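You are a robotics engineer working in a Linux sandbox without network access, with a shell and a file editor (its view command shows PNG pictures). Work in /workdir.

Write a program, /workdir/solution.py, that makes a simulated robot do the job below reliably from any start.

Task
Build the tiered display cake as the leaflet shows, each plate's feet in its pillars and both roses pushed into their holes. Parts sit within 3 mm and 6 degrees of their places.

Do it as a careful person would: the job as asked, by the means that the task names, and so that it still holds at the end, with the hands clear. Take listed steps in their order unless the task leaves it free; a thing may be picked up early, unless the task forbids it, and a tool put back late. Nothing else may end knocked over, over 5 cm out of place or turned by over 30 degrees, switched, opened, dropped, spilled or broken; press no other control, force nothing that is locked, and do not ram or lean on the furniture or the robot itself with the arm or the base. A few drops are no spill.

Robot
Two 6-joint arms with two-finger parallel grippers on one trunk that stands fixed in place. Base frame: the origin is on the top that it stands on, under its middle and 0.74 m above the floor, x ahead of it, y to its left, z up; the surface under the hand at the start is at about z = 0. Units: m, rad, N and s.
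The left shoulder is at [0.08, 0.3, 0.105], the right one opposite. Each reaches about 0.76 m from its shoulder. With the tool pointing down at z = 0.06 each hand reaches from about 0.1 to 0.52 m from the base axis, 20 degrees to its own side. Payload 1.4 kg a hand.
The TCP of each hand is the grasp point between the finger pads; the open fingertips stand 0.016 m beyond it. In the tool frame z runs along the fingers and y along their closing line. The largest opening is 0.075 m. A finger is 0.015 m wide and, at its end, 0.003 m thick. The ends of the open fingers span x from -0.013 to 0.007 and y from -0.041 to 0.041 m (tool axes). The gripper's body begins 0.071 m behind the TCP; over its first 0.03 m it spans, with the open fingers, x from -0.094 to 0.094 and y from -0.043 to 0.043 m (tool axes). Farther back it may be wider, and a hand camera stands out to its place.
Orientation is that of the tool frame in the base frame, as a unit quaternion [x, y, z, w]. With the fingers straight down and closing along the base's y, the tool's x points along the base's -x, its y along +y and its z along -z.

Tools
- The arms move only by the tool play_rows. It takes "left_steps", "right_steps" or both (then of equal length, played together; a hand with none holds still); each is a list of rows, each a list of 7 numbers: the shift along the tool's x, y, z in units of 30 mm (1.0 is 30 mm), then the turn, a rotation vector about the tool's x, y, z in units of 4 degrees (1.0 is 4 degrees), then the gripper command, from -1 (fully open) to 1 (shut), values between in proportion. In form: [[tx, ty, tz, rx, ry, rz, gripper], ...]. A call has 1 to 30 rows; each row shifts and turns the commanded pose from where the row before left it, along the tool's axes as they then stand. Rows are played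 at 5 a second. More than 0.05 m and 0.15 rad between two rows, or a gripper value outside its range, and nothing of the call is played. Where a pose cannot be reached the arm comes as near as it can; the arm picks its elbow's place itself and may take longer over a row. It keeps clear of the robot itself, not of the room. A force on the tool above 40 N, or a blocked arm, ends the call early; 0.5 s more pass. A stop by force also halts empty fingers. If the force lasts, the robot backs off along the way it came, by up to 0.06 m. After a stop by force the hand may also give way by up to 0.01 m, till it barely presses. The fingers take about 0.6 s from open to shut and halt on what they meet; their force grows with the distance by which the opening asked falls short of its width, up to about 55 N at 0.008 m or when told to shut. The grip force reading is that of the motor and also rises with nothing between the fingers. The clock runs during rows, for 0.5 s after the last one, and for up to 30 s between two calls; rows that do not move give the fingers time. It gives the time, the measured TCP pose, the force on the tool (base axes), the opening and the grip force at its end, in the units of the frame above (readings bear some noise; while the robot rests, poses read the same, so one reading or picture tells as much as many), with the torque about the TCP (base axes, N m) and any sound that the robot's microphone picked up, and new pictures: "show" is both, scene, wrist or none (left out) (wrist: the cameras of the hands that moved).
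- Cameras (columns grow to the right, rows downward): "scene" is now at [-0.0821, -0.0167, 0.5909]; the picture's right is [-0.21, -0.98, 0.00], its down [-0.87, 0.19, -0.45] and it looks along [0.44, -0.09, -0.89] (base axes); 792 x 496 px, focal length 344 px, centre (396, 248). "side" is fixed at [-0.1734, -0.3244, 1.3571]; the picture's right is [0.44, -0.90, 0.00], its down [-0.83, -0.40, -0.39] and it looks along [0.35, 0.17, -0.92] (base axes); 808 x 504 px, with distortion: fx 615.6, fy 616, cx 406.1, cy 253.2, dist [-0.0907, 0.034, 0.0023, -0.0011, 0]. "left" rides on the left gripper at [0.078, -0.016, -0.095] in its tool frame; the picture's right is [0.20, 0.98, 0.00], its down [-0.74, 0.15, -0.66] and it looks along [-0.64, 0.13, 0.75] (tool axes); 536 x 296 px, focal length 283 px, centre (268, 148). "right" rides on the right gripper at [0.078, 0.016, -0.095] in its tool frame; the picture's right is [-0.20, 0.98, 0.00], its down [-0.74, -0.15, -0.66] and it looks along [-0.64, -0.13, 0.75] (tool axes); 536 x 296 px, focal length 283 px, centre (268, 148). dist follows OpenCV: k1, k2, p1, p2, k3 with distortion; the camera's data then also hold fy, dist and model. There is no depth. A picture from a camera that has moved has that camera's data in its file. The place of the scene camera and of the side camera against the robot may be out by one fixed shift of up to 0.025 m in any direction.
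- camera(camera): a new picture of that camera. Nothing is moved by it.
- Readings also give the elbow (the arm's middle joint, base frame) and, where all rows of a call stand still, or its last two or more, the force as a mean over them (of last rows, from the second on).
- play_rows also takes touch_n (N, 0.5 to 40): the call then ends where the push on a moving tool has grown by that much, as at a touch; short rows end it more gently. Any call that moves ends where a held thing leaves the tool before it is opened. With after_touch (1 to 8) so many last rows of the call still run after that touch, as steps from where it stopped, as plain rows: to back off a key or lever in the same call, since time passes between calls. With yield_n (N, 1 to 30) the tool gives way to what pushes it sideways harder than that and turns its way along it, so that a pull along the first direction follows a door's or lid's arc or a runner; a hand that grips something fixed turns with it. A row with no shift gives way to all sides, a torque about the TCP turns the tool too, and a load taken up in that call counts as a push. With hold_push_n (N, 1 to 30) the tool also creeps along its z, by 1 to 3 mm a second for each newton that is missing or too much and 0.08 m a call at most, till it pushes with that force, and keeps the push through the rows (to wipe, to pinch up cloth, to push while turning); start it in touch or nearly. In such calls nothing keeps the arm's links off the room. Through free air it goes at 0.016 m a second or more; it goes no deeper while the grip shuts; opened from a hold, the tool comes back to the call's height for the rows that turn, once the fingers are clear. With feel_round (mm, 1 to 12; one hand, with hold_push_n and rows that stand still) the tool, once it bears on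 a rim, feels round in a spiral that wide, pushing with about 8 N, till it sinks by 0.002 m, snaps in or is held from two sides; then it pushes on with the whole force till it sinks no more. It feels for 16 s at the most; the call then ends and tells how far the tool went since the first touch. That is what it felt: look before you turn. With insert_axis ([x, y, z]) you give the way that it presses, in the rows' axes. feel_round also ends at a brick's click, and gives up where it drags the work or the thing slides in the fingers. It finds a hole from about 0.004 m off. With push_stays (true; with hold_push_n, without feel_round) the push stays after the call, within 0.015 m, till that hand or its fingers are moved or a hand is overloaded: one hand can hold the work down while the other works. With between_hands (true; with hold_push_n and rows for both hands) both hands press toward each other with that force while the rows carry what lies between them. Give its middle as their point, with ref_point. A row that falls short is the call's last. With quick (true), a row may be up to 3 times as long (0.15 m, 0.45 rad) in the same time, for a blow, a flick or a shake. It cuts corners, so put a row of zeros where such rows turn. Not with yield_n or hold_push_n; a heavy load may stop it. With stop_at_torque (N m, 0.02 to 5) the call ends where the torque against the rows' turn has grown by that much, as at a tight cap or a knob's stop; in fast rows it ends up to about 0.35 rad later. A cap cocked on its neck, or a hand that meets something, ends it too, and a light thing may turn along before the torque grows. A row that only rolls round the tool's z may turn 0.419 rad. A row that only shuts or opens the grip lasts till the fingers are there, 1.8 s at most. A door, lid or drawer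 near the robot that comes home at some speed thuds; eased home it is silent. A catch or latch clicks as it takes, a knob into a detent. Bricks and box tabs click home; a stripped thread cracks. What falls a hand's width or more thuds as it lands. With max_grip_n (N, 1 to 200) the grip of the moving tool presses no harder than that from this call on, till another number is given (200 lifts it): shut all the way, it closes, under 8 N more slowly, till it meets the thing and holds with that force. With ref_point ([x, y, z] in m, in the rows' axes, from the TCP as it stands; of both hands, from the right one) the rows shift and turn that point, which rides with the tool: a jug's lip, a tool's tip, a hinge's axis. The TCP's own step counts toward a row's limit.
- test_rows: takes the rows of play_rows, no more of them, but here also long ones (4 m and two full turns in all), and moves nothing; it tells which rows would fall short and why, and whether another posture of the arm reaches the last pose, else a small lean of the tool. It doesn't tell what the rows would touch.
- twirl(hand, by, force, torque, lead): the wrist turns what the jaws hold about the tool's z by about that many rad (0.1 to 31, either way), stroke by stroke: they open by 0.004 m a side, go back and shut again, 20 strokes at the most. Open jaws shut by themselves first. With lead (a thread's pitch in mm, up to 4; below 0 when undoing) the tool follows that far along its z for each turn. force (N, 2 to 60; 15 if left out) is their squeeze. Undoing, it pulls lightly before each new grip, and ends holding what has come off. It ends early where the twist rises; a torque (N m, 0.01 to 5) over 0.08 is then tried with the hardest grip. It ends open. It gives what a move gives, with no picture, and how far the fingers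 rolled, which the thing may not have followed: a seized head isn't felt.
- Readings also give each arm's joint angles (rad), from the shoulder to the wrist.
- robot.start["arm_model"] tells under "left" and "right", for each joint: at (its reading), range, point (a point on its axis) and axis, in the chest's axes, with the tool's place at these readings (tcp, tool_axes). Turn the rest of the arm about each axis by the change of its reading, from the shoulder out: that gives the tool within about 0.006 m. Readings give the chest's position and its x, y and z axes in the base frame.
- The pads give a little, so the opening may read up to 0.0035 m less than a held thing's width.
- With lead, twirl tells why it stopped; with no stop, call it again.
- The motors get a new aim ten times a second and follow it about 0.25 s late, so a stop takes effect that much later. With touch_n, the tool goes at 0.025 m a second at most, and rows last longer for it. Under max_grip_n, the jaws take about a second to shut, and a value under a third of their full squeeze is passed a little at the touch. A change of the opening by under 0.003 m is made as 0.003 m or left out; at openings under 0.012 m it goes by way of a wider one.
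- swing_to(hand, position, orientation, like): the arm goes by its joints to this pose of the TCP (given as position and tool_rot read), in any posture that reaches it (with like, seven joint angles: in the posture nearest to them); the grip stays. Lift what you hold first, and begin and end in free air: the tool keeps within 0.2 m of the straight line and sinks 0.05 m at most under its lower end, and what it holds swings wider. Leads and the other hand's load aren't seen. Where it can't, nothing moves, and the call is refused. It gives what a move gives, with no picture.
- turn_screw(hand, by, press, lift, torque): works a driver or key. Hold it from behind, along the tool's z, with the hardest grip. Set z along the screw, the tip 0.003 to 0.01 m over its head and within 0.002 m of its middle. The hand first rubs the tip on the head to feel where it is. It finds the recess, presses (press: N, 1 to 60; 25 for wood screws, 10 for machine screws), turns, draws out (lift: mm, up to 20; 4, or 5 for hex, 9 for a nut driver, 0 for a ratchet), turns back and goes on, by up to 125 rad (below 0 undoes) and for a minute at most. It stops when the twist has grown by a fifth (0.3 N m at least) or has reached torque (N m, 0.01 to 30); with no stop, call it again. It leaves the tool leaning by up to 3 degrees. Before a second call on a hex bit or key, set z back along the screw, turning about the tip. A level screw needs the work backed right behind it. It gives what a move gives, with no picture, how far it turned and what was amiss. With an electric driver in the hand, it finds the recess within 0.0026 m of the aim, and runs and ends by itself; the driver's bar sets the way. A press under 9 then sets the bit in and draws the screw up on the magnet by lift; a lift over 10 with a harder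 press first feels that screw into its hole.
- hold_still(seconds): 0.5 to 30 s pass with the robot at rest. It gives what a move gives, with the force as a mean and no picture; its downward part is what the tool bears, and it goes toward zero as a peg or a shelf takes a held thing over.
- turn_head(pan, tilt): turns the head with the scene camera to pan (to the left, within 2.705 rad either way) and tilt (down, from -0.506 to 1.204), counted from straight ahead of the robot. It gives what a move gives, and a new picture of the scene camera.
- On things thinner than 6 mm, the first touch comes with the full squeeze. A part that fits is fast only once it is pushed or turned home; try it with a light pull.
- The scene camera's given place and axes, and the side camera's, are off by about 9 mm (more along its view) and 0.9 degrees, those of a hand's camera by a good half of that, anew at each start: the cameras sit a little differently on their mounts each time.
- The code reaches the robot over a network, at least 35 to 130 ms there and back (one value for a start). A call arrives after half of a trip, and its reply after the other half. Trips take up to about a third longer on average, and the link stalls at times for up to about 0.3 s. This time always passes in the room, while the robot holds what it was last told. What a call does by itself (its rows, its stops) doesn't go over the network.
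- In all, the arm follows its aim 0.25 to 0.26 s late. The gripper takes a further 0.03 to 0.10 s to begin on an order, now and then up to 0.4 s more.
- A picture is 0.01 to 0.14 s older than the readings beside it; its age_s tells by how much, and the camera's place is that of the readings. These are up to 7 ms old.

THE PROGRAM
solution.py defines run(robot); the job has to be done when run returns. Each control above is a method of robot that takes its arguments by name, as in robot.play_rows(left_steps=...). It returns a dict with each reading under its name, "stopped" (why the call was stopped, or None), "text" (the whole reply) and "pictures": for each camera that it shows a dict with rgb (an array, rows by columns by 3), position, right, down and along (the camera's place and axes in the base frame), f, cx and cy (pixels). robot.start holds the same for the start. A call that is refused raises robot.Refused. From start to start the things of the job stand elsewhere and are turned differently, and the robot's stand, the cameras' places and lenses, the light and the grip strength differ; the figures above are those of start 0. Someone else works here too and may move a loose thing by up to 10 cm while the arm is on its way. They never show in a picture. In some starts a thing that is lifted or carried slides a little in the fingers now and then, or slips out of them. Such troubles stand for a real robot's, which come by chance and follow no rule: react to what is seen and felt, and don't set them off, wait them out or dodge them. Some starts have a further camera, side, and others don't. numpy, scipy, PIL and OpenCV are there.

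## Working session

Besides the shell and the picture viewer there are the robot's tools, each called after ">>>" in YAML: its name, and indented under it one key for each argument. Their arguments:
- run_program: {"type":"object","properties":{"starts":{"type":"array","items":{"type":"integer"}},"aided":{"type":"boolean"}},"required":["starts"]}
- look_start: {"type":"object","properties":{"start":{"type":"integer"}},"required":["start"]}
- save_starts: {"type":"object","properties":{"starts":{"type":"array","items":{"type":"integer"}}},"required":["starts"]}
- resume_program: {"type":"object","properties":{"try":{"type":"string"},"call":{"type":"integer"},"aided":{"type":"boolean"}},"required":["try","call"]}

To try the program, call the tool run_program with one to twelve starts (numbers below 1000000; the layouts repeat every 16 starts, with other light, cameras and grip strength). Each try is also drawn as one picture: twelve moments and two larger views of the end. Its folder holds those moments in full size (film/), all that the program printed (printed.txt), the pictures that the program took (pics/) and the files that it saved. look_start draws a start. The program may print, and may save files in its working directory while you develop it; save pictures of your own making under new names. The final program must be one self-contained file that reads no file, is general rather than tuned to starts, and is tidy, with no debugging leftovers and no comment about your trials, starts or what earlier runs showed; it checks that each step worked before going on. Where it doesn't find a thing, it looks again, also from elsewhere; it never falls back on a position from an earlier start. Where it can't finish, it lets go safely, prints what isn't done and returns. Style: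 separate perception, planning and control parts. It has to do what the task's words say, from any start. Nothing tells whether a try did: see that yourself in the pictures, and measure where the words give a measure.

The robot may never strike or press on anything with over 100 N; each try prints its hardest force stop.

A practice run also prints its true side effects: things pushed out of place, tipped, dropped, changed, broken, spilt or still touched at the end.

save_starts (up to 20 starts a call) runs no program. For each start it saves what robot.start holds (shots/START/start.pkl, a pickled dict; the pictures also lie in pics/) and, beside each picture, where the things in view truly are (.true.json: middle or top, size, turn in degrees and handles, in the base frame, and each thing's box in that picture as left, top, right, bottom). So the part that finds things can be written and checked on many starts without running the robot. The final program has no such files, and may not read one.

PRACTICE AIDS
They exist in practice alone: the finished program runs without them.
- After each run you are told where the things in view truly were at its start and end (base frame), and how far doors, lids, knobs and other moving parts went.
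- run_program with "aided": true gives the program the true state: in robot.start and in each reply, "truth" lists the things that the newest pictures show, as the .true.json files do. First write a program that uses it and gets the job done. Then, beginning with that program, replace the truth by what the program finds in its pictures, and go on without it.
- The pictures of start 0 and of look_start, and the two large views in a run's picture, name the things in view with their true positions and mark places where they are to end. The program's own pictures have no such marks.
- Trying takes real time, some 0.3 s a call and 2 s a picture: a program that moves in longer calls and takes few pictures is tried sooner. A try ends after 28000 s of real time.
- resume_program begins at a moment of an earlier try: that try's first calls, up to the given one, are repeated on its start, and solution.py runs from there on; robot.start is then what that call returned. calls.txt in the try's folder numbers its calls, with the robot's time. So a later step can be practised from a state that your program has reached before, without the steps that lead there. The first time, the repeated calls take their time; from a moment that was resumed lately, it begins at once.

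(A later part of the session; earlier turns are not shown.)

```bash
cd /workdir && cat src/j_job.py
```

```text
@dataclass(eq=False)
class Step:
    """One part, the tier that carries it, and its place on that tier."""
    name: str
    shape: Turned
    base: Turned
    place: np.ndarray


TOLERANCE = np.array([3 * MM, 3 * MM, 6 * DEG])
FAR_FIRST = [3, 0, 2, 1]
LEAFLET_STEPS = [
    Step("pink rose", ROSE, BOTTOM, BOTTOM.holes[4]),
    *(Step("tall pillar", TALL, BOTTOM, hole) for hole in BOTTOM.holes[FAR_FIRST]),
    Step("middle tier", MIDDLE, BOTTOM, UP * (BOTTOM.top + TALL.top)),
    *(Step("short pillar", SHORT, MIDDLE, hole) for hole in MIDDLE.holes[FAR_FIRST]),
    Step("top tier", TOP, MIDDLE, UP * (MIDDLE.top + SHORT.top)),
    Step("red rose", ROSE, TOP, TOP.holes[0])]


class Fitting:
    """Carries out one step: takes the part, brings it over its seat, sets it in and checks it."""

    ATTEMPTS = 16

    def __init__(self, bench, number):
        self.bench, self.rig, self.step = bench, bench.rig, LEAFLET_STEPS[number]
        self.name, self.shape, self.is_tier = self.step.name, self.step.shape, self.step.shape in STANDS
        self.wanted = [step.name for step in LEAFLET_STEPS[number:] if step.shape not in STANDS]
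        self.first_on_base = LEAFLET_STEPS[number - 1].shape is self.step.base
        self.last_known, self.attempts = bench.tiers.get(self.shape), iter(range(self.ATTEMPTS))
        self.released = self.fallen = self.seat_in_doubt = False
        self.passed_over, self.base_missed, self.pushes, self.cameras = 0, 0, 0, []

    @property
    def base(self):
        return self.bench.tiers[self.step.base]

    @property
    def seat(self):
        return self.base.frame @ shift(self.step.place)

    def miss(self, part):
        """How a part is off its seat: the distance across, the height and the angle."""
        way = gap(seated_pose(part, self.seat), part.frame)
        return np.array([norm(way[:2]), way[2], norm(way[3:])])

    @property
    def limits(self):
        """The miss that is let pass: less than the tolerance, as long as another try may do better."""
        if self.shape is ROSE:
            return TOLERANCE * np.minimum(np.array([0.8, 0.4, 0.75]) + 0.2 * max(self.pushes - 1, 0), 1.0)
        return TOLERANCE * [0.8, 0.8, 0.35 if self.is_tier else 0.75]

    def is_stuck_in(self, part):
        """Whether a rose's stem may be in its tight hole, so that lifting the rose would lift the tier."""
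        tip = part.at(UP * self.shape.bottom) - self.seat[:3, 3]
        return self.shape is ROSE and norm(tip[:2]) < 3.5 * MM and tip[2] < 2.5 * MM and self.miss(part)[2] < 20 * DEG

    @property
    def stuck(self):
        """Whether the pictures plainly showed a rose part of the way in its hole."""
        return bool(self.last_known) and self.last_known.score > 0.4 and self.is_stuck_in(self.last_known)

    def space_for(self, hand, width, load=None):
        model, other = self.rig.arm(hand).model, self.rig.arm(other_hand(hand)).model
        return Space(model, self.bench.besides(self.last_known), bulk_of(other, parked(other)), width, load)

    def delivery(self):
        seat = nearest_turn(self.seat, self.last_known.frame) if self.is_tier else self.seat
        return Delivery(self.shape, seat, self.space_for)

    def carry_out(self):
        """True once the part sits in its place; False if the tier of the step before has to be checked again."""
        for arm in self.rig.arms:
            arm.model.shunned.clear()
        self.bench.futile = []
        for attempt in self.attempts:
            self.bench.unrest = min(0.7 * attempt, 2.0)
            step_back = self.first_on_base and self.base_missed > 1
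            try:
                self.recover(afresh=step_back or attempt % 4 == 3)
                if step_back:
                    self.base_missed = 0
                    return False
                if not self.released:
                    self.deliver()
                self.check()
                return True
            except self.rig.mishaps as setback:
                print(f"{self.name}: {setback}")
                note("SETBACK", setback, '' if isinstance(setback, Setback) else traceback.format_exc())  #D
        raise Setback(f"the {self.name} could not be put in place")

    def deliver(self):
        arm = next((arm for arm in self.rig.arms if arm.load), None) or self.pick()
        if not self.is_stuck_in(arm.held):
            arm = self.bring(arm)
            self.line_up(arm)
        self.push_home(arm)

    # ---- After a setback ----

    def recover(self, afresh=False):
        """Opens the hands that hold nothing, draws the hands back, and notes where a part was lost."""
        for arm in self.rig.arms:
            other = self.rig.other(arm)
            if arm.load and not arm.holds and not other.holds:
                self.last_known, self.fallen, self.cameras = arm.held, True, []
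                self.released = (self.miss(arm.held)[:2] < [0.01, 0.06]).all()
            if arm.load and (other.holds or not arm.holds or self.is_stuck_in(arm.held)):
                if self.is_stuck_in(arm.held):
                    self.last_known, self.released = arm.held, True
                arm.open(released_width(arm.load))
            with suppress(Blocked):
                arm.withdraw()
            if arm.load and afresh and not self.is_tier:
                self.set_down(arm)
        if self.seat_in_doubt:
            self.seat_in_doubt, self.cameras = False, []
            self.bench.follow_cake()

    def set_down(self, arm):
        """Lays a small part on the table; rests a tier on its stand or else on its pillars."""
        if self.is_tier:
            rests = self.bench.furniture[STANDS[self.shape]].frame @ pose(turn(2, np.arange(0, 90, 10) * DEG))
            moves = (Delivery(self.shape, rest, self.space_for).seating(arm.hand, arm.load)
                     for rest in [*rests, self.seat])
            move = next(filter(None, moves), None)
        else:
            move = setting_down(self.space_for(arm.hand, arm.width, arm.load), arm.hand)
        if not move:
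            raise Setback("there is no way to put it down")
        self.approach(move).glide(move.tool, 0.004)
        self.last_known = self.bench.remember(arm.held)
        self.let_go(arm, arm.tool[:3, :3] @ leaving(arm.load) if self.is_tier else move.away)

    # ---- Taking the part ----

    def find(self):
        bench, clues = self.bench, CLUES_ON_CAKE.get(self.shape)
        if self.is_tier:
            return bench.locate_tier(self.last_known)
        if self.stuck:
            return self.last_known, []
        if self.fallen:
            spot = self.last_known.centre - UP * backdrop(self.last_known.centre, DOWN, bench.fixtures)[0]
            view = bench.look_down(spot, (0.24, 0.28))
            bench.take_stock(view, 0.45, clues if bench.on_a_tier(self.last_known) else CLUES)
        known = sum(part.name == self.name for part in bench.loose)
        if known < (self.wanted.count(self.name) if self.fallen or self.passed_over else 1):
            bench.search([name for name in self.wanted if name == self.name], clues)
        self.fallen = False
        return bench.locate(self.name, self.passed_over)

    def approach(self, move, share=1.0):
        arm = self.rig.arm(move.hand)
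        if not arm.load:
            arm.open(move.opening)
        self.bench.go(arm, arm.model.solve(move.before(share)))
        arm.settle(move.before(share), 1.5 * MM)
        arm.way_out = move.before(share)
        return arm

    def close_on(self, arm, move, part):
        with suppress(Blocked):
            arm.reach(move.before(0.5), tolerance=1.2 * MM)
            arm.reach(move.tool, tolerance=1 * MM)
        if norm(gap(arm.tool, move.tool)[:3]) > 5 * MM:
            raise Blocked(f"the {arm.hand} hand cannot get to it")
        note("closing", gap(arm.tool, move.tool) * ([1e3] * 3 + [57.3] * 3))  #D
        arm.grip(200 if self.is_tier or self.pushes else 30)
        load = part.moved(inverse(arm.tool))
        arm.load = load if self.is_tier else between_pads(load)
        note("gripped", arm.width)  #D
        if not 0.35 * held_width(load) < arm.width < held_width(load) + 6 * MM:
            arm.model.shunned.append(arm.q)
            arm.open(move.opening)
            raise Setback(f"the {arm.hand} hand did not get hold of it")

    def pick(self):
        bench = self.bench
        part, views = self.find()
        self.last_known = part
        move = self.delivery().picking(part)
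        if not move:
            self.passed_over += 1
            raise Setback("no hand can take it where it lies")
        note("pick", move.hand, move.cost, move.opening, move.tool[:3, 2], (inverse(move.tool) @ part.frame)[:3, 2:].T.ravel())  #D
        arm = self.approach(move)
        view, others = bench.look(None if self.is_tier else arm), bench.besides(part)
        seen = fit(part, [view.doubted(3 * MM) if self.is_tier else view] + views, resting_belief(part), others)
        score = fit(seen, [view], near(seen.frame, (2 if self.is_tier else 0.5) * MM, 1 * DEG), others, (3, 2)).score
        note("hover", seen, score, true_near(seen.centre), view=view, things=[seen], others=others)  #D
        if Outline(seen, view, others).share > 0.2 and (score < 0.3 or norm(seen.centre - part.centre) > 7 * MM):
            part.score = 0.0
            raise Setback("it is no longer where it was")
        if not self.is_tier and not self.stuck:
            move.tool = seen.frame @ inverse(part.frame) @ move.tool
            part = bench.remember(seen, part)
        self.close_on(arm, move, part)
        bench.forget(part)
        if self.is_tier:
            bench.loose = [other for other in bench.loose if self.shape.distance(part.local(other.centre)) > 0.01]
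            arm.bear(WEIGHTS[self.shape])
            arm.way_out = shift(0.025 * UP) @ move.tool
            arm.reach(arm.way_out, 0.004, tolerance=2 * MM)
        elif not self.is_stuck_in(part):
            arm.withdraw()
        return arm

    # ---- Bringing it to its seat ----

    def study_load(self, arm, views):
        """Finds how the part lies in the hand, and tells whether the views show it."""
        if not arm.holds:
            raise Setback(f"it slipped out of the {arm.hand} hand")
        seen = find_held(arm.held, arm.tool, views, self.bench.things)
        note("held", seen, gap(arm.held.frame, seen.frame) * ([1e3] * 3 + [57.3] * 3), true_near(seen.centre), seen.scores.round(2), view=views, things=[seen], others=self.bench.things)  #D
        from_outside = [norm(view.eye - (arm.tool @ arm.model.mount)[:3, 3]) > 0.02 for view in views]
        shown = seen.score > 0.25 and not (seen.scores[from_outside] < 0.25).all()
        if shown:
            arm.load = seen.moved(inverse(arm.tool))
        return shown

    def study_over_seat(self, arm, views):
        anchored = [self.bench.anchored(view, self.base) for view in views]
        if not any(anchored):
            self.seat_in_doubt, self.base_missed = True, self.base_missed + 1
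            raise Setback(f"the {TIER_NAMES[self.step.base]} is not seen where it was")
        if not self.study_load(arm, [exact or view.doubted() for exact, view in zip(anchored, views)]):
            raise Setback("the pictures do not show how it lies in the hand")

    def bring(self, arm):
        """Gets the part over its seat, in the sight of the other hand; gives the arm that then holds it."""
        delivery = self.delivery()
        for _ in range(8):
            move, planned = delivery.onward(arm.hand, arm.load), arm.load
            if not move:
                break
            note("onward", move.hand, move.cost, move.offer is not None, move.tool[:3, 2], move.tool[:3, 3])  #D
            if move.offer is not None:
                arm = self.hand_over(arm, move)
                continue
            self.approach(move)
            self.study_over_seat(arm, self.views_of_load(arm))
            if as_planned(planned, arm.load):
                return arm
        raise Setback("there is no way to its seat")

    def views_of_load(self, arm):
        """Pictures of the held part from different sides. The cameras that took the last ones stay there."""
        held, observer = arm.held, self.rig.other(arm)
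        views = [] if self.is_tier else [self.bench.look(arm)]
        self.cameras, wanted = [None] + [arm] * len(views), inspections(held)
        telling = [view for view in views if self.shape is not ROSE and view.frame[2, 2] < -0.3]
        for target, ranges, elevations, sights, keep_low in wanted[len(telling):]:
            with suppress(Blocked):
                views.append(self.bench.watch(target, ranges, elevations, sights,
                                              view_dislike(held, keep_low, telling, self.bench.tiers)))
                telling.append(views[-1])
                self.cameras[0] = observer
        return views if self.cameras[0] else views + [self.bench.look()]

    def hand_over(self, giver, move):
        self.bench.go(giver, giver.model.solve(move.offer))
        giver.settle(move.offer, 1.5 * MM)
        planned = giver.load.moved(move.offer)
        views = [view.doubted() for view in self.views_of_load(giver)]
        if not self.study_load(giver, views):
            giver.model.shunned.append(giver.q)
            raise Setback("the pictures do not show how it lies in the hand")
        if not as_planned(planned, giver.held):
            return giver
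        grasp = inverse(planned.frame) @ move.tool
        move.tool = giver.held.frame @ grasp
        taker, offered = self.approach(move, 1.3), giver.held
        self.study_load(giver, [self.bench.look(taker), self.bench.look(giver).doubted()])
        if not as_planned(offered, giver.held):
            return giver
        move.tool = giver.held.frame @ grasp
        self.close_on(taker, move, giver.held)
        if self.is_tier:
            taker.bear(giver.weight)
        taker.way_out = None
        self.let_go(giver, giver.tool[:3, :3] @ leaving(giver.load) * 1.3)
        return taker

    @staticmethod
    def let_go(arm, away):
        was_loaded, spot = arm.weight, arm.tool
        if was_loaded:
            arm.bear(0.0)
        arm.way_out = shift(away) @ spot
        arm.open(released_width(arm.load))
        if was_loaded:
            arm.settle(spot, 3 * MM)
        arm.withdraw()

    # ---- Setting it in ----

    def tool_over_seat(self, arm, height=0.0):
        return shift(height * UP) @ seated_pose(arm.held, self.seat) @ inverse(arm.load.frame)

    def hover(self, arm, clear, tolerance=0.7 * MM):
        """Brings the tip of the peg, or the feet, to some height over the seat."""
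        def entered():
            return self.is_stuck_in(arm.held)

        if not entered():
            arm.reach(self.tool_over_seat(arm, clear - self.shape.bottom), 0.004, until=entered,
                      point=arm.load.at(UP * self.shape.bottom), tolerance=tolerance * np.array([1, 1, 3]))

    def line_up(self, arm):
        """Aims the part at its seat until the pictures show it right over it."""
        clear = (8 if self.shape is ROSE else 4) * MM
        self.hover(arm, clear + 6 * MM, 1.4 * MM)
        for _ in range(3):
            self.hover(arm, clear)
            if self.is_stuck_in(arm.held):
                return
            expected = arm.held.centre
            self.study_over_seat(arm, [self.bench.look(camera) for camera in self.cameras])
            if norm(arm.held.centre - expected) > 2.5 * MM:
                self.study_over_seat(arm, self.views_of_load(arm))
            aside, askew = norm((arm.held.at(UP * self.shape.bottom) - self.seat[:3, 3])[:2]), self.miss(arm.held)[2]
            note("aimed", aside * 1e3, askew * 57.3)  #D
            if aside < 1.3 * MM and askew < (1.2 if self.is_tier else 2.5) * DEG:
                break
        if self.shape is ROSE:
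            self.hover(arm, 4 * MM)

    def push_home(self, arm):
        """Lowers the part into its seat, pushes until it sinks no further, and lets go."""
        home, depth = self.tool_over_seat(arm), -self.shape.bottom
        arm.way_out = self.tool_over_seat(arm, 0.035)
        arm.glide(home, 0.003)
        heights = [np.inf, self.miss(arm.held)[1]]
        note("lowered", heights[-1], gap(arm.tool, home) * ([1e3] * 3 + [57.3] * 3))  #D
        for force in (4, 8, 12, 16, 20, 24, 28, 32) if self.shape is ROSE else (2, 4, 6):
            at_rest = self.shape is not ROSE or force > 16 + 8 * self.pushes and heights[-2] - heights[-1] < 1 * MM
            missed_hole = force > 8 and heights[-1] > depth - 2 * MM
            if missed_hole or at_rest and heights[-1] < 1 * MM or heights[-1] < -2.5 * MM:
                break
            arm.press(home, force)
            heights.append(self.miss(arm.held)[1])
            note("pressed", force, heights[-1], gap(arm.tool, home) * ([1e3] * 3 + [57.3] * 3))  #D
        if heights[-1] > 0.55 * depth:
            self.seat_in_doubt = True
            raise Setback("it does not go into its seat")
        arm.press(arm.tool, arm.weight)
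        self.last_known, self.released = arm.held, True
        self.pushes += self.shape is ROSE
        if self.step.base is TOP:
            self.straighten_cake(arm)
        self.let_go(arm, arm.tool[:3, :3] @ leaving(arm.load) if self.is_tier else 0.035 * UP)

    def straighten_cake(self, arm):
        """The pillars have some play, so a push may leave the cake leaning. Sets it upright by the held part."""
        tier, others = self.base, self.bench.besides(self.base) + [arm.held]
        for _ in range(3):
            views = [self.bench.look(camera) for camera in self.cameras] or self.views_of_load(arm)
            seen = fit(tier, [view.doubted() for view in views],
                       near(tier.frame, [3 * MM, 3 * MM, 0.5 * MM], 0.3 * DEG), others)
            lean = (seen.centre - tier.centre) * [1, 1, 0]
            note("lean", lean * 1e3, seen.score, true_near(seen.centre), view=views, things=[seen], others=others)  #D
            if seen.score < 0.4 or not 1.2 * MM < norm(lean) < 5 * MM:
                break
            arm.reach(shift(-lean) @ arm.tool, tolerance=0.5 * MM)

    def check(self):
        """Makes sure that the part sits in its seat; in doubt, by pictures from further sides."""
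        bench = self.bench
        placed = replace(self.last_known, frame=seated_pose(self.last_known, self.seat))
        self.last_known = bench.remember(placed, self.last_known)
        views, self.cameras = [bench.look(camera) for camera in self.cameras], []
        for further in range(3):
            if further or not views:
                target, ranges, elevations, sights, keep_low = inspections(placed)[0]
                views.append(bench.watch(target, ranges, elevations, sights[sights[:, 2] >= self.seat[2, 3] - 1 * MM],
                                         view_dislike(placed, keep_low, views, bench.tiers), [placed]))
            seen = fit(placed, [bench.anchored(view, self.base) or view.doubted() for view in views],
                       near(placed.frame, 2 * MM, 3 * DEG), bench.besides(placed), (8, 5, 3, 2))
            note("check", seen, self.miss(seen) * [1e3, 1e3, 57.3], true_near(seen.centre), seen.scores.round(2), view=views, things=[seen], others=bench.besides(placed))  #D
            if seen.score > 0.33 and (np.abs(self.miss(seen)) < self.limits).all():
                return bench.build_in(placed)
        self.last_known, self.released, self.fallen = bench.remember(seen, placed), False, True
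        raise Setback("it does not sit in its place")


def run(robot):
    bench, fittings, done = Bench(Rig(robot)), [], 0
    bench, done = restore(bench, done)  #D
    try:
        if bench.head is None:  #D
         bench.explore()
         bench.search([step.name for step in LEAFLET_STEPS if step.shape not in STANDS])
        fittings = [Fitting(bench, number) for number in range(len(LEAFLET_STEPS))]
        for earlier in fittings[:done]: earlier.released = True  #D
        while done < len(fittings):
            checkpoint(bench, done, LEAFLET_STEPS[done].name)  #D
            done += 1 if fittings[done].carry_out() else -1
    except bench.rig.mishaps as failure:
        print(f"Giving up: {failure}. Not in place: {', '.join(step.name for step in LEAFLET_STEPS[done:])}.")
    for arm in sorted(bench.rig.arms, key=lambda arm: not arm.holds):
        with suppress(*bench.rig.mishaps):
            if arm.load:
                fittings[done].recover()
            if arm.holds:
                fittings[done].set_down(arm)
            bench.park(arm)
```

```bash
cd /workdir && cat src/g_plan.py
```

```text
@dataclass(frozen=True, eq=False)
class Hold:
    """A way to hold a part, at any azimuth round its axis."""
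    tool: np.ndarray    # the tool's pose in the part's frame
    back: np.ndarray    # the way by which the open hand leaves, in tool axes
    dislike: float = 0.0
    can_seat: bool = True


def grip_width(shape):
    return 4 * MM if shape in STANDS else 2 * shape.radius


def held_width(load):
    """The opening of the fingers round a load."""
    return load.shape.top - load.shape.bottom if end_to_end(load) else grip_width(load.shape)


def axis_holds(height, pad, leans, dislike=0.0, can_seat=True):
    """Holds across a small part's axis. At lean 0 the fingers point down along it."""
    return [Hold(pose(turn(1, np.pi - lean * DEG), UP * height) @ shift(-MM * np.array(pad)),
                 -0.035 * UP, dislike, can_seat)
            for lean in leans]


def rim_holds(shape):
    """Holds on a plate's rim, with the fingers as far in as the cake allows."""
    holds = []
    for bearing, flip, pitch in zip(*grid(DEG * np.array([-60, -45, -30, 0, 30, 60, 75, 90]), [1, -1], [0, 3 * DEG])):
        inward = np.array([np.sin(bearing), 0, np.cos(bearing)])
        centres = np.arange(0.03, 0.1, 0.2 * MM)[:, None] * inward
        clear = ((distances(centres[:, ::2], ArmModel.FINGER[:, :2]) - ArmModel.FINGER[:, 2]).min(1)
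                 > shape.profile[3, 0] + 2 * MM)
        plate = pose(turn(0, -flip * pitch)) @ pose(turn(0, -flip * np.pi / 2), centres[clear][0]) @ shift(-2 * MM * UP)
        holds.append(Hold(inverse(plate), -0.028 * inward, 20 * pitch + 1.5 * (-0.6 < bearing < 1.1)))
    return holds


def holds_for(shape):
    if shape in STANDS:
        return rim_holds(shape)
    leans = np.arange(-170, 181, 10)
    if shape is ROSE:
        return axis_holds(12 * MM, (-1, 0, 4), leans) + axis_holds(12 * MM, (0, 0, 9), leans, 0.7)
    depth, across = 17.5 - shape.radius / MM, leans[np.abs(np.sin(leans * DEG)) > 0.7]
    return (axis_holds(shape.top - 5 * MM, (0, 0, max(7, depth)), leans)
            + axis_holds((shape.top - 4 * MM) / 2, (-2, 0, depth), across, 0.5)
            + axis_holds(2 * MM, (-1, 0, depth), across, 1.5, can_seat=False)
            + [Hold(pose(turn(0, side * np.pi / 2), shape.middle) @ shift(-MM * np.array([aside, 0, depth])),
                    -0.035 * UP, 2 + abs(aside) / 4, can_seat=False) for side in (1, -1) for aside in (-4, 0, 4)])


@dataclass
class Move:
    """A planned pose of a hand, reached along a straight line from a posture a little way off."""
    cost: float
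    hand: str
    tool: np.ndarray
    away: np.ndarray
    opening: float = WIDEST
    offer: np.ndarray = None    # in a handover, the pose of the hand that gives

    def before(self, share=1.0):
        return shift(share * self.away) @ self.tool


def cheapest(moves):
    return min((move for move in moves if move and move.cost < 1e3), key=lambda move: move.cost, default=None)


def cramp(room):
    """A cost for having only this share of the gap that is wanted."""
    return np.where(room > -0.2, 4 * (1 - np.minimum(room, 1)) ** 2 + 10 * ramp(room, 0.3, -0.2), np.inf)


def stretch(model, q):
    slack = model.slack(q)
    return np.where(slack > 0.04, 2 * ramp(slack, 0.2, 0.04) + 4 * ramp(slack, 0.08, 0.04), np.inf)


def touchiness(model, q):
    """A cost for postures in which a slight turn of the tool takes the wrist to its limits."""
    return 3 * ramp(model.slack(q) * np.cos(np.nan_to_num(q[..., 4])), 0.12, 0.03)


def strain(space, tools, away, shares=(0.0, 0.25, 0.5, 1.0)):
    """A cost for working at each tool pose and on the line away from it: 0 if roomy, infinite if impossible."""
    q = np.array([space.model.solve(shift(share * away) @ tools) for share in shares])
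    cost = stretch(space.model, q).max(0)
    room = np.ones(cost.shape)
    for postures in q:
        hopeful = np.isfinite(cost + cramp(room))
        room[hopeful] = np.minimum(room[hopeful], space.room(postures[hopeful]))
    return cost + cramp(room)


STIFFNESS = np.array([80.0, 80.0, 80.0, 10.0, 10.0, 10.0])


def yielding(model, q, point, force):
    """How far the soft joints give way when the tool exerts a force at a point."""
    return model.torques(q, point, force) / STIFFNESS


def other_hand(hand):
    return HANDS[1 - HANDS.index(hand)]


class Delivery:
    """Works out how a part gets to its seat: which hand takes it how, and whether it changes hands."""

    # What it costs to change hands, and to seat a tier facing another way than it did.
    HANDOVER, QUARTER_TURN = 4.0, 1.0

    def __init__(self, shape, seat, space_for):
        """space_for(hand, width, load) gives what a hand has to keep clear of."""
        self.shape, self.seat, self.space_for = shape, seat, space_for
        self.is_tier, self.width, self.holds = shape in STANDS, grip_width(shape), holds_for(shape)
        self.symmetries = pose(turn(2, np.arange(0, 360, 90 if self.is_tier else 10) * DEG))
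        azimuths = pose(turn(2, np.arange(0, 360, 2 if self.is_tier else 10) * DEG))
        self.grasps = np.array([azimuths @ hold.tool for hold in self.holds])
        self.backs = np.array([[hold.back] * len(azimuths) for hold in self.holds])
        self.dislikes = np.array([[hold.dislike] for hold in self.holds])
        self.direct, self.turned = {}, self.QUARTER_TURN * self.is_tier
        for hand in HANDS:
            cost = self.seating_costs(hand, seat @ self.grasps)
            cost[[not hold.can_seat for hold in self.holds]] = np.inf
            any_way = np.tile(cost.reshape(len(cost), len(self.symmetries), -1).min(1), len(self.symmetries))
            self.direct[hand] = np.minimum(cost, any_way + self.turned)

    def seating_costs(self, hand, tools):
        space = self.space_for(hand, released_width(Thing(self.shape, np.eye(4))))
        across = ramp(space.model.side * tools[..., 1, 2], -0.5, 0.6) * (0 if self.is_tier else 1.5)
        cost = strain(space, tools, 0.035 * UP) + across
        if self.is_tier:
            outward = unit((tools[..., :3, 3] - self.seat[:3, 3]) * [1, 1, 0])
            cost = np.maximum(cost, strain(space, tools, 0.032 * outward, (1.0,)))
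        if self.shape is ROSE:
            q = np.nan_to_num(space.model.solve(tools))
            pushing = yielding(space.model, q, self.seat[:3, 3], -20 * UP)
            cost += 10 * norm(pushing) + 3 * ramp(space.model.slack(q + pushing), 0.05, -0.05)
        return cost

    def prospects(self, hand, surcharge=0.0):
        """For each grasp by a hand, what the rest of the way to the seat would cost."""
        passed_on = min(self.direct[other_hand(hand)].min(), self.HANDOVER + self.direct[hand].min())
        return self.dislikes + np.minimum(self.direct[hand], passed_on + self.HANDOVER + surcharge)

    def seating(self, hand, load):
        """The best way round to bring the part, held as it is, down into its seat."""
        tools = self.seat @ self.symmetries @ inverse(load.frame)
        cost = self.seating_costs(hand, tools) + self.turned * (np.arange(len(tools)) > 0)
        return cheapest([Move(cost.min(), hand, tools[cost.argmin()], 0.035 * UP)])

    def onward(self, hand, load):
        """The next move for a part in a hand: into the seat, or over to the other hand."""
        direct = self.seating(hand, load)
        if direct and direct.cost < self.HANDOVER + 2 + self.direct[other_hand(hand)].min():
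            return direct
        return cheapest([direct, self.handover(hand, load)])

    def picking(self, part):
        """The best grasp on the part where it lies, with the rest of its way in mind."""
        frame = part.frame if self.is_tier else axis_frame(part.axis, part.frame[:3, 3])
        tools, options = frame @ self.grasps, []
        fingers, askew = tools[..., :3, 2], np.abs(tools[..., 2, 1])
        if self.is_tier:
            back, slant = (tools[..., :3, :3] @ self.backs[..., None])[..., 0], np.zeros(askew.shape)
            manners = [(22 * MM, back, 0.0), (14 * MM, back, 1.0)]
        else:
            slant = np.where((fingers[..., 2] < -0.2) & (askew < 0.36), 5 * askew + 1 + fingers[..., 2], np.inf)
            upward = 0.04 * unit(UP - fingers)
            manners = [(16 * MM, upward, 0.0), (7 * MM, upward, 1.5), (11 * MM, -0.04 * fingers, 1.0),
                       (11 * MM, upward * UP, 1.0)]
        widths = np.array([held_width(Thing(self.shape, inverse(hold.tool))) for hold in self.holds])
        for hand in HANDS:
            for spare, away, penalty in manners:
                cost, openings = slant + penalty, np.minimum(widths + spare, WIDEST)
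                for opening in set(openings):
                    sound = np.isfinite(slant) & (openings == opening)[:, None]
                    cost[sound] += strain(self.space_for(hand, opening), tools[sound], away[sound])
                total = cost + self.prospects(hand)
                options += [(total[h, a],
                             Move(cost[h, a] + self.holds[h].dislike, hand, tools[h, a], away[h, a], openings[h]))
                            for h, a in enumerate(total.argmin(1))]
        chosen = None
        for hoped, move in sorted(options, key=lambda option: option[0])[:12]:
            if hoped > (chosen.cost - 1 if chosen else 1e3):
                break
            onward = self.onward(move.hand, Thing(self.shape, inverse(move.tool) @ frame))
            if onward:
                chosen = cheapest([chosen, replace(move, cost=move.cost + onward.cost)])
        return chosen

    def second_grasps(self, giver, taker, load, opening, count=40):
        """The grasps that best leave room for the hand that already holds the part, and their costs."""
        hand_parts = giver.group > 3
        radii, wanted = giver.radii[hand_parts], np.where(giver.group[hand_parts] == 5, 2.5 * MM, 10 * MM)

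        def spheres(model, width):
            return np.concatenate([model.links[-1][:, :3], model.finger_centres(width)])

        tools = (load.frame @ self.grasps).reshape(-1, 4, 4)
        cost = self.prospects(HANDS[taker.side < 0], 3.0).ravel() + 3 * ramp(tools[:, 2, 2], -0.3, 0.5)
        hopeful = np.argsort(cost + np.random.default_rng(0).random(len(cost)))[:2500]
        tools, backs, room = tools[hopeful], self.backs.reshape(-1, 3)[hopeful], np.ones(len(hopeful))
        held = held_width(load)
        for given, taken, share in ((held, opening, 0.4), (held, opening, 0),
                                    (held, self.width, 0), (released_width(load), self.width, 0)):
            apart = distances(apply(tools @ shift(share * backs), spheres(taker, taken)), spheres(giver, given))
            room = np.minimum(room, ((apart - radii - radii[:, None]) / (wanted + wanted[:, None])).min((1, 2)))
        cost = self.HANDOVER + cost[hopeful] + cramp(2 * room - 1)
        best_ones = np.argsort(cost + np.random.default_rng(1).random(len(cost)))[:count]
        return tools[best_ones], backs[best_ones], cost[best_ones]

    def handover(self, hand, load):
        """Where a hand best offers the part, and how the other hand takes it there."""
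        opening = self.width + (22 if self.is_tier else 14) * MM
        giving, taking = self.space_for(hand, held_width(load), load), self.space_for(other_hand(hand), opening)
        grasps, backs, grasp_costs = self.second_grasps(giving.model, taking.model, load, opening)
        random, count = np.random.default_rng(0), 12000
        places = random.uniform([0.17, -0.3, 0.1], [0.45, 0.2, 0.33], (count, 3))
        turns = (turn(2, random.uniform(-np.pi, np.pi, count))
                 if self.is_tier else Rotation.random(count, random).as_matrix())
        offers = pose(turns, places) @ inverse(load.frame)
        over_cake = ramp(norm((places - self.seat[:3, 3])[:, :2]), 0.17 + self.shape.radius, 0.1)
        cost = stretch(giving.model, giving.model.solve(offers)) + 5 * (places[:, 2] - 0.1) + 1.5 * over_cake
        offers, cost = offers[np.isfinite(cost)], cost[np.isfinite(cost)]
        cost = cost[:, None] + grasp_costs + stretch(taking.model, taking.model.solve(offers[:, None] @ grasps))
        o, g = np.unravel_index(np.argsort(cost, axis=None)[:min(600, np.isfinite(cost).sum())], cost.shape)
        offers, tools, cost = offers[o], offers[o] @ grasps[g], cost[o, g]
        away = (tools[:, :3, :3] @ backs[g, :, None])[..., 0]
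        cost += touchiness(taking.model, taking.model.solve(tools)) * self.is_tier
        cost += (strain(taking, tools, away, (0, 1.3))
                 + strain(giving, offers, offers[:, :3, :3] @ leaving(load), (0, 1.3)))
        moves = []
        for n in np.argsort(cost)[:min(30, np.isfinite(cost).sum())]:
            a, b = (space.model.spheres(space.model.solve(tool[n]), opening)
                    for space, tool in ((giving, offers), (taking, tools)))
            radii, arm_parts = giving.model.radii, giving.model.group < 4
            apart = (distances(a, b) - radii - radii[:, None])[arm_parts | arm_parts[:, None]].min()
            moves.append(Move(cost[n] + cramp(apart / 0.02 - 0.7), other_hand(hand),
                              tools[n], away[n], opening, offers[n]))
        return cheapest(moves)


def setting_down(space, hand):
    """The best way to lay the small part that a hand holds on a free piece of the table."""
    spots = area_spots(0.06)
    room = np.min([thing.shape.distance(thing.local(spots + 0.01 * UP)) for thing in space.things], 0)
    remote = 5 * norm(spots - [0.25, 0, 0]) + 10 * ramp(room, 0.075, 0.04)
    spots = spots[np.argsort(remote)[:8]]
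    resting = np.array(list(resting_poses(space.load.shape, np.zeros(3), (30, 54, 90, 130))))
    spun = resting[::2, None] @ pose(turn(2, np.arange(0, 360, 30) * DEG)) @ inverse(space.load.frame)
    tools = (shift(spots)[:, None] @ spun[spun[..., 2, 2] < -0.2]).reshape(-1, 4, 4)
    steepness = np.abs((tools @ space.load.frame)[:, 2, 2])
    cost = (strain(Space(space.model, space.things, None, space.width + 10 * MM), tools, 0.04 * UP)
            + tools[:, 2, 2] + 3 * steepness)
    return cheapest([Move(cost.min(), hand, tools[cost.argmin()], 0.04 * UP)])


def seated_pose(part, seat):
    """The pose in the seat that takes the least turning of the part."""
    if part.shape in STANDS:
        return nearest_turn(seat, part.frame)
    tilt = np.arccos(np.clip(part.axis @ seat[:3, 2], -1, 1))
    return pose(rot(tilt * unit(np.cross(part.axis, seat[:3, 2]))) @ part.frame[:3, :3], seat[:3, 3])


def as_planned(planned, part):
    change = gap(planned.frame, part.frame)
    return norm(change[:3]) < 6 * MM and norm(change[3:]) < 7 * DEG


def inspections(part):
    """Two pictures that tell a part's pose: target, ranges, elevations, points to see, worth of a low camera."""
    shape = part.shape
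    if shape in STANDS:
        return [(part.at(-0.01 * UP), (0.2, 0.24, 0.28), (25, 35, 45), part.at(ring(shape.radius, 0, np.arange(6))), 0),
                (part.at(-0.02 * UP), (0.15, 0.18, 0.22, 0.26),
                 (-5, 0, 5, 10, 17, 25), part.at(shape.feet - 7 * MM * UP), 6)]
    if shape is ROSE:
        sights = part.at(np.r_[[shape.bottom * UP] * 3, ring(11 * MM, 0, np.arange(6))])
        return [(part.at(-6 * MM * UP), (0.15, 0.18, 0.22, 0.27), (0, 6, 12, 22, 35), sights, 6 * part.axis[2])] * 2
    sights = part.at(ring(shape.radius, np.linspace(shape.bottom - 0.01, shape.top, 12), 2.4 * np.arange(12)))
    return [(part.at(-6 * MM * UP), (0.15, 0.18, 0.22, 0.27), (12, 22, 35), sights, 0)] * 2


def view_dislike(part, keep_low, earlier, tiers):
    """A cost for each direction from a part to a camera. Best is a view across its axis that is unlike the
    earlier ones, has the room's clutter and glare behind it, and does not show petals against a ribbon."""
    petals = part.at(ring(15 * MM, np.linspace(0, ROSE.top, 6), 2.4 * np.arange(6))) if part.shape is ROSE else []

    def dislike(outward):
        alike = sum((outward @ unit(view.eye - part.centre)) ** 2 for view in earlier)
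        end_on = (outward @ part.axis) ** 2 * (part.shape not in STANDS)
        masked = sum(backdrop(petal, -outward, tiers.values())[1] == RIBBON for petal in petals)
        return keep_low * outward[:, 2] + 3 * alike + 3 * end_on + 0.5 * masked + 2 * ramp(outward[:, 0], -0.4, 0.6)
    return dislike


def released_width(load):
    return min(held_width(load) + (26 if load.shape in STANDS else 8) * MM, WIDEST)


def leaving(load):
    """The way, in tool axes, by which an opened hand gets clear of what it held."""
    return -0.028 * unit(load.frame[:3, 3] * [1, 0, 1]) if load.shape in STANDS else -0.035 * UP
```

```bash
cd /workdir && cat src/i_scene.py
```

```text
# ======================================================================================
# The job
# ======================================================================================

class Bench:
    """Keeps track of what is where, by taking the cameras to where they see it."""

    SCAN = np.c_[tuple(grid([0.42, 0.17], [0.42, 0.2, -0.02, -0.24, -0.46], [0.0]))]

    def __init__(self, rig):
        self.rig = rig
        self.calibration = Calibration([arm.model for arm in rig.arms], [arm.read_pose for arm in rig.arms])
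        self.tiers, self.furniture = {}, {}
        self.loose, self.seated = [], []
        self.floor, self.head = 0.135, None
        self.unrest, self.random, self.futile = 0, np.random.default_rng(0), []

    @property
    def fixtures(self):
        return list(self.tiers.values()) + list(self.furniture.values()) + self.seated

    @property
    def things(self):
        return self.fixtures + self.loose

    def besides(self, *ignored):
        return [thing for thing in self.things if thing not in ignored]

    def forget(self, part):
        self.loose = [other for other in self.loose if other is not part]
        self.tiers.pop(part.shape, None)

    def remember(self, part, instead_of=None):
        self.forget(instead_of or part)
        if part.shape in TIER_NAMES:
            self.tiers[part.shape] = part
        else:
            self.loose.append(part)
        return part

    def build_in(self, part):
        if part.shape not in TIER_NAMES:
            self.forget(part)
            self.seated.append(part)

    # ---- Getting about ----

    def space(self, arm):
        other = self.rig.other(arm)
        return Space(arm.model, self.things, bulk_of(other.model, other.q, other.width, other.load),
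                     arm.width, arm.load, self.floor)

    def go(self, arm, q):
        """Takes an arm to a posture. The other arm makes way if it has to and can."""
        if not np.isfinite(q).all():
            raise Blocked(f"the {arm.hand} arm does not reach that far")
        other, pace = self.rig.other(arm), 0.012 if arm.weight else 0.03
        if other.load or not self.space(arm).crowded(q):
            with suppress(Blocked):
                return arm.travel(self.space(arm), q, pace)
        try:
            self.park(arm if other.load else other)
            return arm.travel(self.space(arm), q, pace)
        except Blocked:
            arm.model.shunned.append(q)
            raise

    def park(self, arm):
        if effort(arm.q, parked(arm.model)) > 0.05:
            arm.travel(self.space(arm), parked(arm.model))

    def park_both(self):
        for arm in self.rig.arms:
            self.park(arm)

    def look(self, arm=None):
        return self.rig.look(arm) if arm else self.rig.look().placed(self.head)

    def lookouts(self, arm, target, ranges, elevations, sights, dislike, others):
        """Postures from which an arm's camera sees a target, each with its cost and the share of sights hidden."""
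        other = self.rig.other(arm)
        beside = other.model, other.q if other.load else parked(other.model), other.width
        space = Space(arm.model, self.things,
                      bulk_of(*beside, other.load, (0, 0.035) if other.load else (0,)), floor=self.floor)
        postures, cameras = viewpoints(space, target, ranges, elevations, asides=(-22, 0, 22))
        outward = cameras[:, :3, 3] - target
        cost = (0.3 * effort(postures, arm.q) + 4 * norm(outward)
                + dislike(unit(outward)) + 0.3 * stretch(arm.model, postures)
                + 8 * (1 + (unit(outward) * cameras[:, :3, 2]).sum(1)))
        cost += self.unrest * unit(outward) @ unit(self.random.normal(size=3))
        cost += sum(3 * ramp(norm(cameras[:, :3, 3] - eye), 0.15, 0.03)
                    for spot, eye in self.futile if norm(spot - target) < 0.04)
        for n in np.argsort(cost)[:150]:
            bodies = Bulk([(arm.model, postures[n], WIDEST), beside])
            hidden = 1 - View(arm.first_picture, cameras[n], bodies).shows(sights, others).mean()
            if hidden < 0.7:
                yield cost[n] + 4 * hidden, arm, postures[n]
            if not hidden:
                break

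    def watch(self, target, ranges, elevations, sights=None, dislike=lambda outward: 0, ignored=()):
        """Takes a picture of a target with an empty hand, from the handiest place that has a clear sight of it."""
        sights, arms = target[None] if sights is None else sights, [arm for arm in self.rig.arms if not arm.load]
        for places in ((ranges, elevations), ((0.2, 0.26, 0.33, 0.4), (8, 20, 35, 50, 65))):
            choices = [choice for arm in arms
                       for choice in self.lookouts(arm, target, *places, sights, dislike, self.besides(*ignored))]
            if choices:
                _, arm, q = min(choices, key=lambda choice: choice[0])
                self.go(arm, q)
                arm.open()
                return self.look(arm)
        raise Blocked("no camera can get a sight of the place")

    def look_down(self, spot, ranges, ignored=None):
        sights = spot + ring(np.repeat([0, 0.025], [3, 6]), 0, np.arange(9))
        return self.watch(spot, ranges, (45, 58, 70), sights, lambda outward: -4 * outward[:, 2],
                          ignored or self.things)

    # ---- Getting to know the place ----

    def explore(self):
        """Finds the large things and calibrates both arms by them; begins anew if that goes wrong."""
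        for arm in self.rig.arms:
            arm.anchor()
        for self.unrest, pan in enumerate((0.0, 0.0, 0.5, -0.5)):
            self.calibration.reset()
            try:
                if self.unrest:
                    self.park_both()
                    self.rig.turn_head(pan)
                self.overview()
                self.calibration.mark(self.tiers[BOTTOM])
                self.park(self.rig.left)
                for arm in self.rig.arms:
                    self.park(self.rig.other(arm))
                    self.survey(arm, BOTTOM, 10, (0.2, 0.26, 0.32))
                self.find_tiers()
                note("calibrated", list(self.tiers.values()))  #D
                self.park_both()
                self.overview(self.tiers[BOTTOM])
                self.floor = 0.075
                return
            except self.rig.mishaps as setback:
                print(f"looking round: {setback}")
                note("SETBACK", setback, '' if isinstance(setback, Setback) else traceback.format_exc())  #D
        raise Setback("the tiers could not be found")

    def overview(self, cake=None):
        """Finds the bottom tier, the leaflet and the rack from the head, and the head's true pose by that tier."""
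        view = self.rig.look()
        seen = find_fixture(BOTTOM, view, QUARTER, unsure=0.012)
        if not seen or seen.score < 0.5:
            raise Setback("the bottom tier is not in sight")
        cake = cake or self.remember(replace(seen, frame=levelled(seen.frame, 0.0)))
        view.frame = self.head = cake.frame @ inverse(nearest_turn(seen.frame, cake.frame)) @ view.frame
        for shape, yaws, lean in ((LEAFLET, range(-30, 31, 6), LEAFLET_LEAN), (RACK, range(-90, 90, 10), 0)):
            found = find_fixture(shape, view, np.array(yaws) * DEG, lean=lean, others=[cake])
            if found and found.score > 0.4:
                self.furniture[shape] = found
        if RACK in self.furniture:
            self.furniture[BRACKETS[RACK]] = Thing(BRACKETS[RACK], self.furniture[RACK].frame)
        note("overview", seen, [t for t in self.furniture.values() if t.score])  #D

    def survey(self, arm, shape, count, ranges):
        """Calibrates an arm by pictures of a tier from many sides."""
        calibration, views, misfits = self.calibration, [], []
        postures, _ = viewpoints(self.space(arm), self.tiers[shape].at(UP * shape.top),
                                 ranges, (25, 40, 55, 70, 85), 0.04)
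        for q in varied(postures[arm.model.slack(postures) > 0.15], count, arm.q):
            with suppress(Blocked):
                self.go(arm, q)
            views.append(self.look(arm))
            others = self.besides(self.tiers[shape])
            reach = 0.06 if len(calibration.sightings[arm.model]) < 3 else 0.02
            guess = slide(self.tiers[shape], views[-1], reach, others)
            seen = fit(guess, views[-1:], near(guess.frame, 0.02, 0.06), others, (12, 8, 5, 3, 2))
            if seen.score > 0.55:
                calibration.add(arm.model, arm.read_pose, arm.lag, views[-1], seen)
                tips = find_fingertips(views, arm.model, arm.width) if len(views) > 4 else None
                if tips is not None:
                    calibration.tips[arm.model] = views[-1], arm.width, tips
                misfits.append(calibration.solve())
                self.tiers.update(calibration.marks)
            note("cal", arm.hand, guess.score, seen.score, misfits[-1:], view=views[-1], things=[seen])  #D
        if len(misfits) < count // 2 or misfits[-1] > 2.5:
            raise Setback(f"the {arm.hand} camera's pictures of the {TIER_NAMES[shape]} do not agree")

    def find_tiers(self):
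        """Looks for the two tiers on their stands: beside the bottom tier first, then all over the table."""
        self.tiers = {BOTTOM: self.tiers[BOTTOM]}
        self.furniture = {shape: thing for shape, thing in self.furniture.items() if shape in (RACK, LEAFLET)}
        for spot in [self.tiers[BOTTOM].centre + [0.06, -0.25, 0.03], *self.SCAN[::-1]]:
            missing = [shape for shape in STANDS if shape not in self.tiers]
            view = missing and self.look_down(spot, (0.3, 0.34))
            for shape in missing:
                yaws = QUARTER if shape is MIDDLE else [0.0]
                tier = find_fixture(shape, view, yaws, STAND_HEIGHT, others=self.fixtures)
                note("tier", tier, view=view, things=[tier])  #D
                if tier and tier.score > 0.5:
                    self.calibration.mark(self.remember(replace(tier, frame=levelled(tier.frame, STAND_HEIGHT))))
        if len(self.tiers) < 3:
            raise Setback("a tier is not in sight")
        for shape in STANDS:
            self.survey(self.rig.arms[int(self.tiers[shape].centre[1] < 0)], shape, 3, (0.19, 0.24))
        for shape in STANDS:
            self.furniture[STANDS[shape]] = Thing(STANDS[shape], self.tiers[shape].frame)
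            self.furniture[BRACKETS[shape]] = Thing(BRACKETS[shape], shift(self.tiers[shape].centre * [1, 1, 0]))

    # ---- Finding parts ----

    def take_stock(self, view, farthest, clues=CLUES):
        """Replaces what is known of the loose parts by what a view shows of them."""
        found = find_parts(view, self.fixtures, farthest, clues)
        note("stock", found, view=view, things=found, others=self.fixtures)  #D

        def outdated(part):
            in_sight = Outline(part, view, self.fixtures).share > 0.9 and norm(part.centre - view.eye) < farthest - 0.05
            return in_sight and (clues == CLUES_ON_CAKE[part.shape] or not self.on_a_tier(part)) or any(
                norm(part.centre - new.centre) < 0.02 and (new.shape is ROSE) == (part.shape is ROSE) for new in found)
        self.loose = [part for part in self.loose if not outdated(part)] + found
        return found

    def on_a_tier(self, part):
        return any(norm(tier.local(part.centre)[:2]) < tier.shape.radius + 0.01 for tier in self.tiers.values())

    def search(self, names, clues_on_cake=CLUES):
        """Looks over the table and the tiers, with the head and then with the hands, until these parts are known."""
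        def all_known():
            return not Counter(names) - Counter(part.name for part in self.loose)

        self.park_both()
        self.take_stock(self.look(), 1.0)
        places = [(tier.at(UP * tier.shape.top), (0.22, 0.26), clues_on_cake) for tier in self.tiers.values()]
        for spot, ranges, clues in [(spot, (0.3, 0.34, 0.4), CLUES) for spot in self.SCAN] + places:
            if all_known():
                break
            with suppress(Blocked):
                view = self.look_down(spot, ranges)
                self.take_stock(view, 0.5, clues)
                if not all_known():
                    self.futile.append((spot, view.eye))

    def locate(self, name, passed_over=0):
        """A loose part of this name, freshly seen from above and from the side, and those views."""
        def room_round(part):
            return self.on_a_tier(part) + min(other.shape.distance(other.local(part.centre))
                                              for other in self.besides(part))

        known = sorted((part for part in self.loose if part.name == name), key=room_round, reverse=True)
        if not known:
            raise Setback("it is nowhere in sight")
        part = known[passed_over % len(known)]
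        for _ in range(3):
            above, spot = self.look_down(part.centre, (0.21, 0.25, 0.3), self.loose), part.centre
            self.forget(part)
            clues = CLUES_ON_CAKE[part.shape] if self.on_a_tier(part) else CLUES
            found = [part for part in self.take_stock(above, norm(above.eye - spot) + 0.13, clues) if part.name == name]
            part = min(found, key=lambda part: norm(part.centre - spot), default=part)
            if found and norm(part.centre - spot) < 0.02:
                break
            self.futile.append((spot, above.eye))
        if not found:
            raise Setback("it is not where it was")
        aside = self.watch(part.centre, (0.16, 0.2, 0.25), (30, 42, 55), part.at(part.shape.spheres[0]),
                           lambda outward: outward @ (3 * unit(above.eye - part.centre) + [0.7, 0, 0]), [part])
        views, pixel = [above.doubted(), aside.doubted()], above.project(part.centre)
        seen = best([explain_patch(views, pixel, [part.shape], self.besides(part),
                                   levels_under(above, pixel, self.fixtures)),
                     fit(part, views, resting_belief(part), self.besides(part))])
        note("located", part, seen, true_near(seen.centre), view=views, things=[seen], others=self.besides(part))  #D
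        if seen.score < 0.35 or (seen.scores < 0.22).any():
            self.futile.append((part.centre, views[np.argmin(seen.scores)].eye))
            raise Setback("two pictures of it do not agree")
        return self.remember(replace(seen, name=name), part), views

    def locate_tier(self, rough):
        """A tier that is not yet built in, freshly seen, and the view of it. If it strayed, the head looks for it."""
        others = self.besides(self.tiers.get(rough.shape))
        for strayed in (False, True):
            if strayed:
                self.park_both()
                rough = find_tier(rough, self.look(), others)
            view = self.look_down(rough.centre, (0.22, 0.26, 0.3))
            seen = find_tier(rough, view, others)
            if seen.score >= 0.5:
                self.remember(seen)
                self.take_stock(view, 0.4)
                return seen, [view]
            self.futile.append((rough.centre, view.eye))
        raise Setback("it is not where it was")

    def follow_cake(self):
        """Looks whether the bottom tier was shifted or turned, and if so moves all that is built on it along."""
        cake, rough = self.tiers[BOTTOM], find_fixture(BOTTOM, self.look(), [0.0])
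        stack = [cake] + [thing for thing in self.besides(cake) if norm(cake.local(thing.centre)[:2]) < 0.09]
        rough = rough if rough and rough.score > 0.45 else cake
        view = self.look_down(rough.at(UP * BOTTOM.top), (0.27, 0.31))
        seen = fit(slide(rough, view, 0.01), [view], near(rough.frame, [0.01, 0.01, 1 * MM], 0.3 * DEG))
        motion = stack_motion(stack, seen.centre, view)
        change = gap(cake.frame, motion @ cake.frame)
        note("follow", rough, seen, change * ([1e3] * 3 + [57.3] * 3), view=view, things=[t.moved(motion) for t in stack])  #D
        if seen.score > 0.4 and (norm(change[:3]) > 3 * MM or norm(change[3:]) > 2 * DEG):
            for thing in stack:
                thing.frame = motion @ thing.frame

    def anchored(self, view, tier):
        """The view with its camera's pose corrected by what it shows of a tier that is in place, or None."""
        others = self.besides(tier) + [arm.held for arm in self.rig.arms if arm.load]
        seen = fit(tier, [view], near(tier.frame, 1.5 * MM, 0.4 * DEG), others)
        note("anchor", seen.score, gap(tier.frame, seen.frame) * ([1e3] * 3 + [57.3] * 3))  #D
        return view.placed(tier.frame @ inverse(seen.frame) @ view.frame, 0.3 * MM) if seen.score > 0.4 else None
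```

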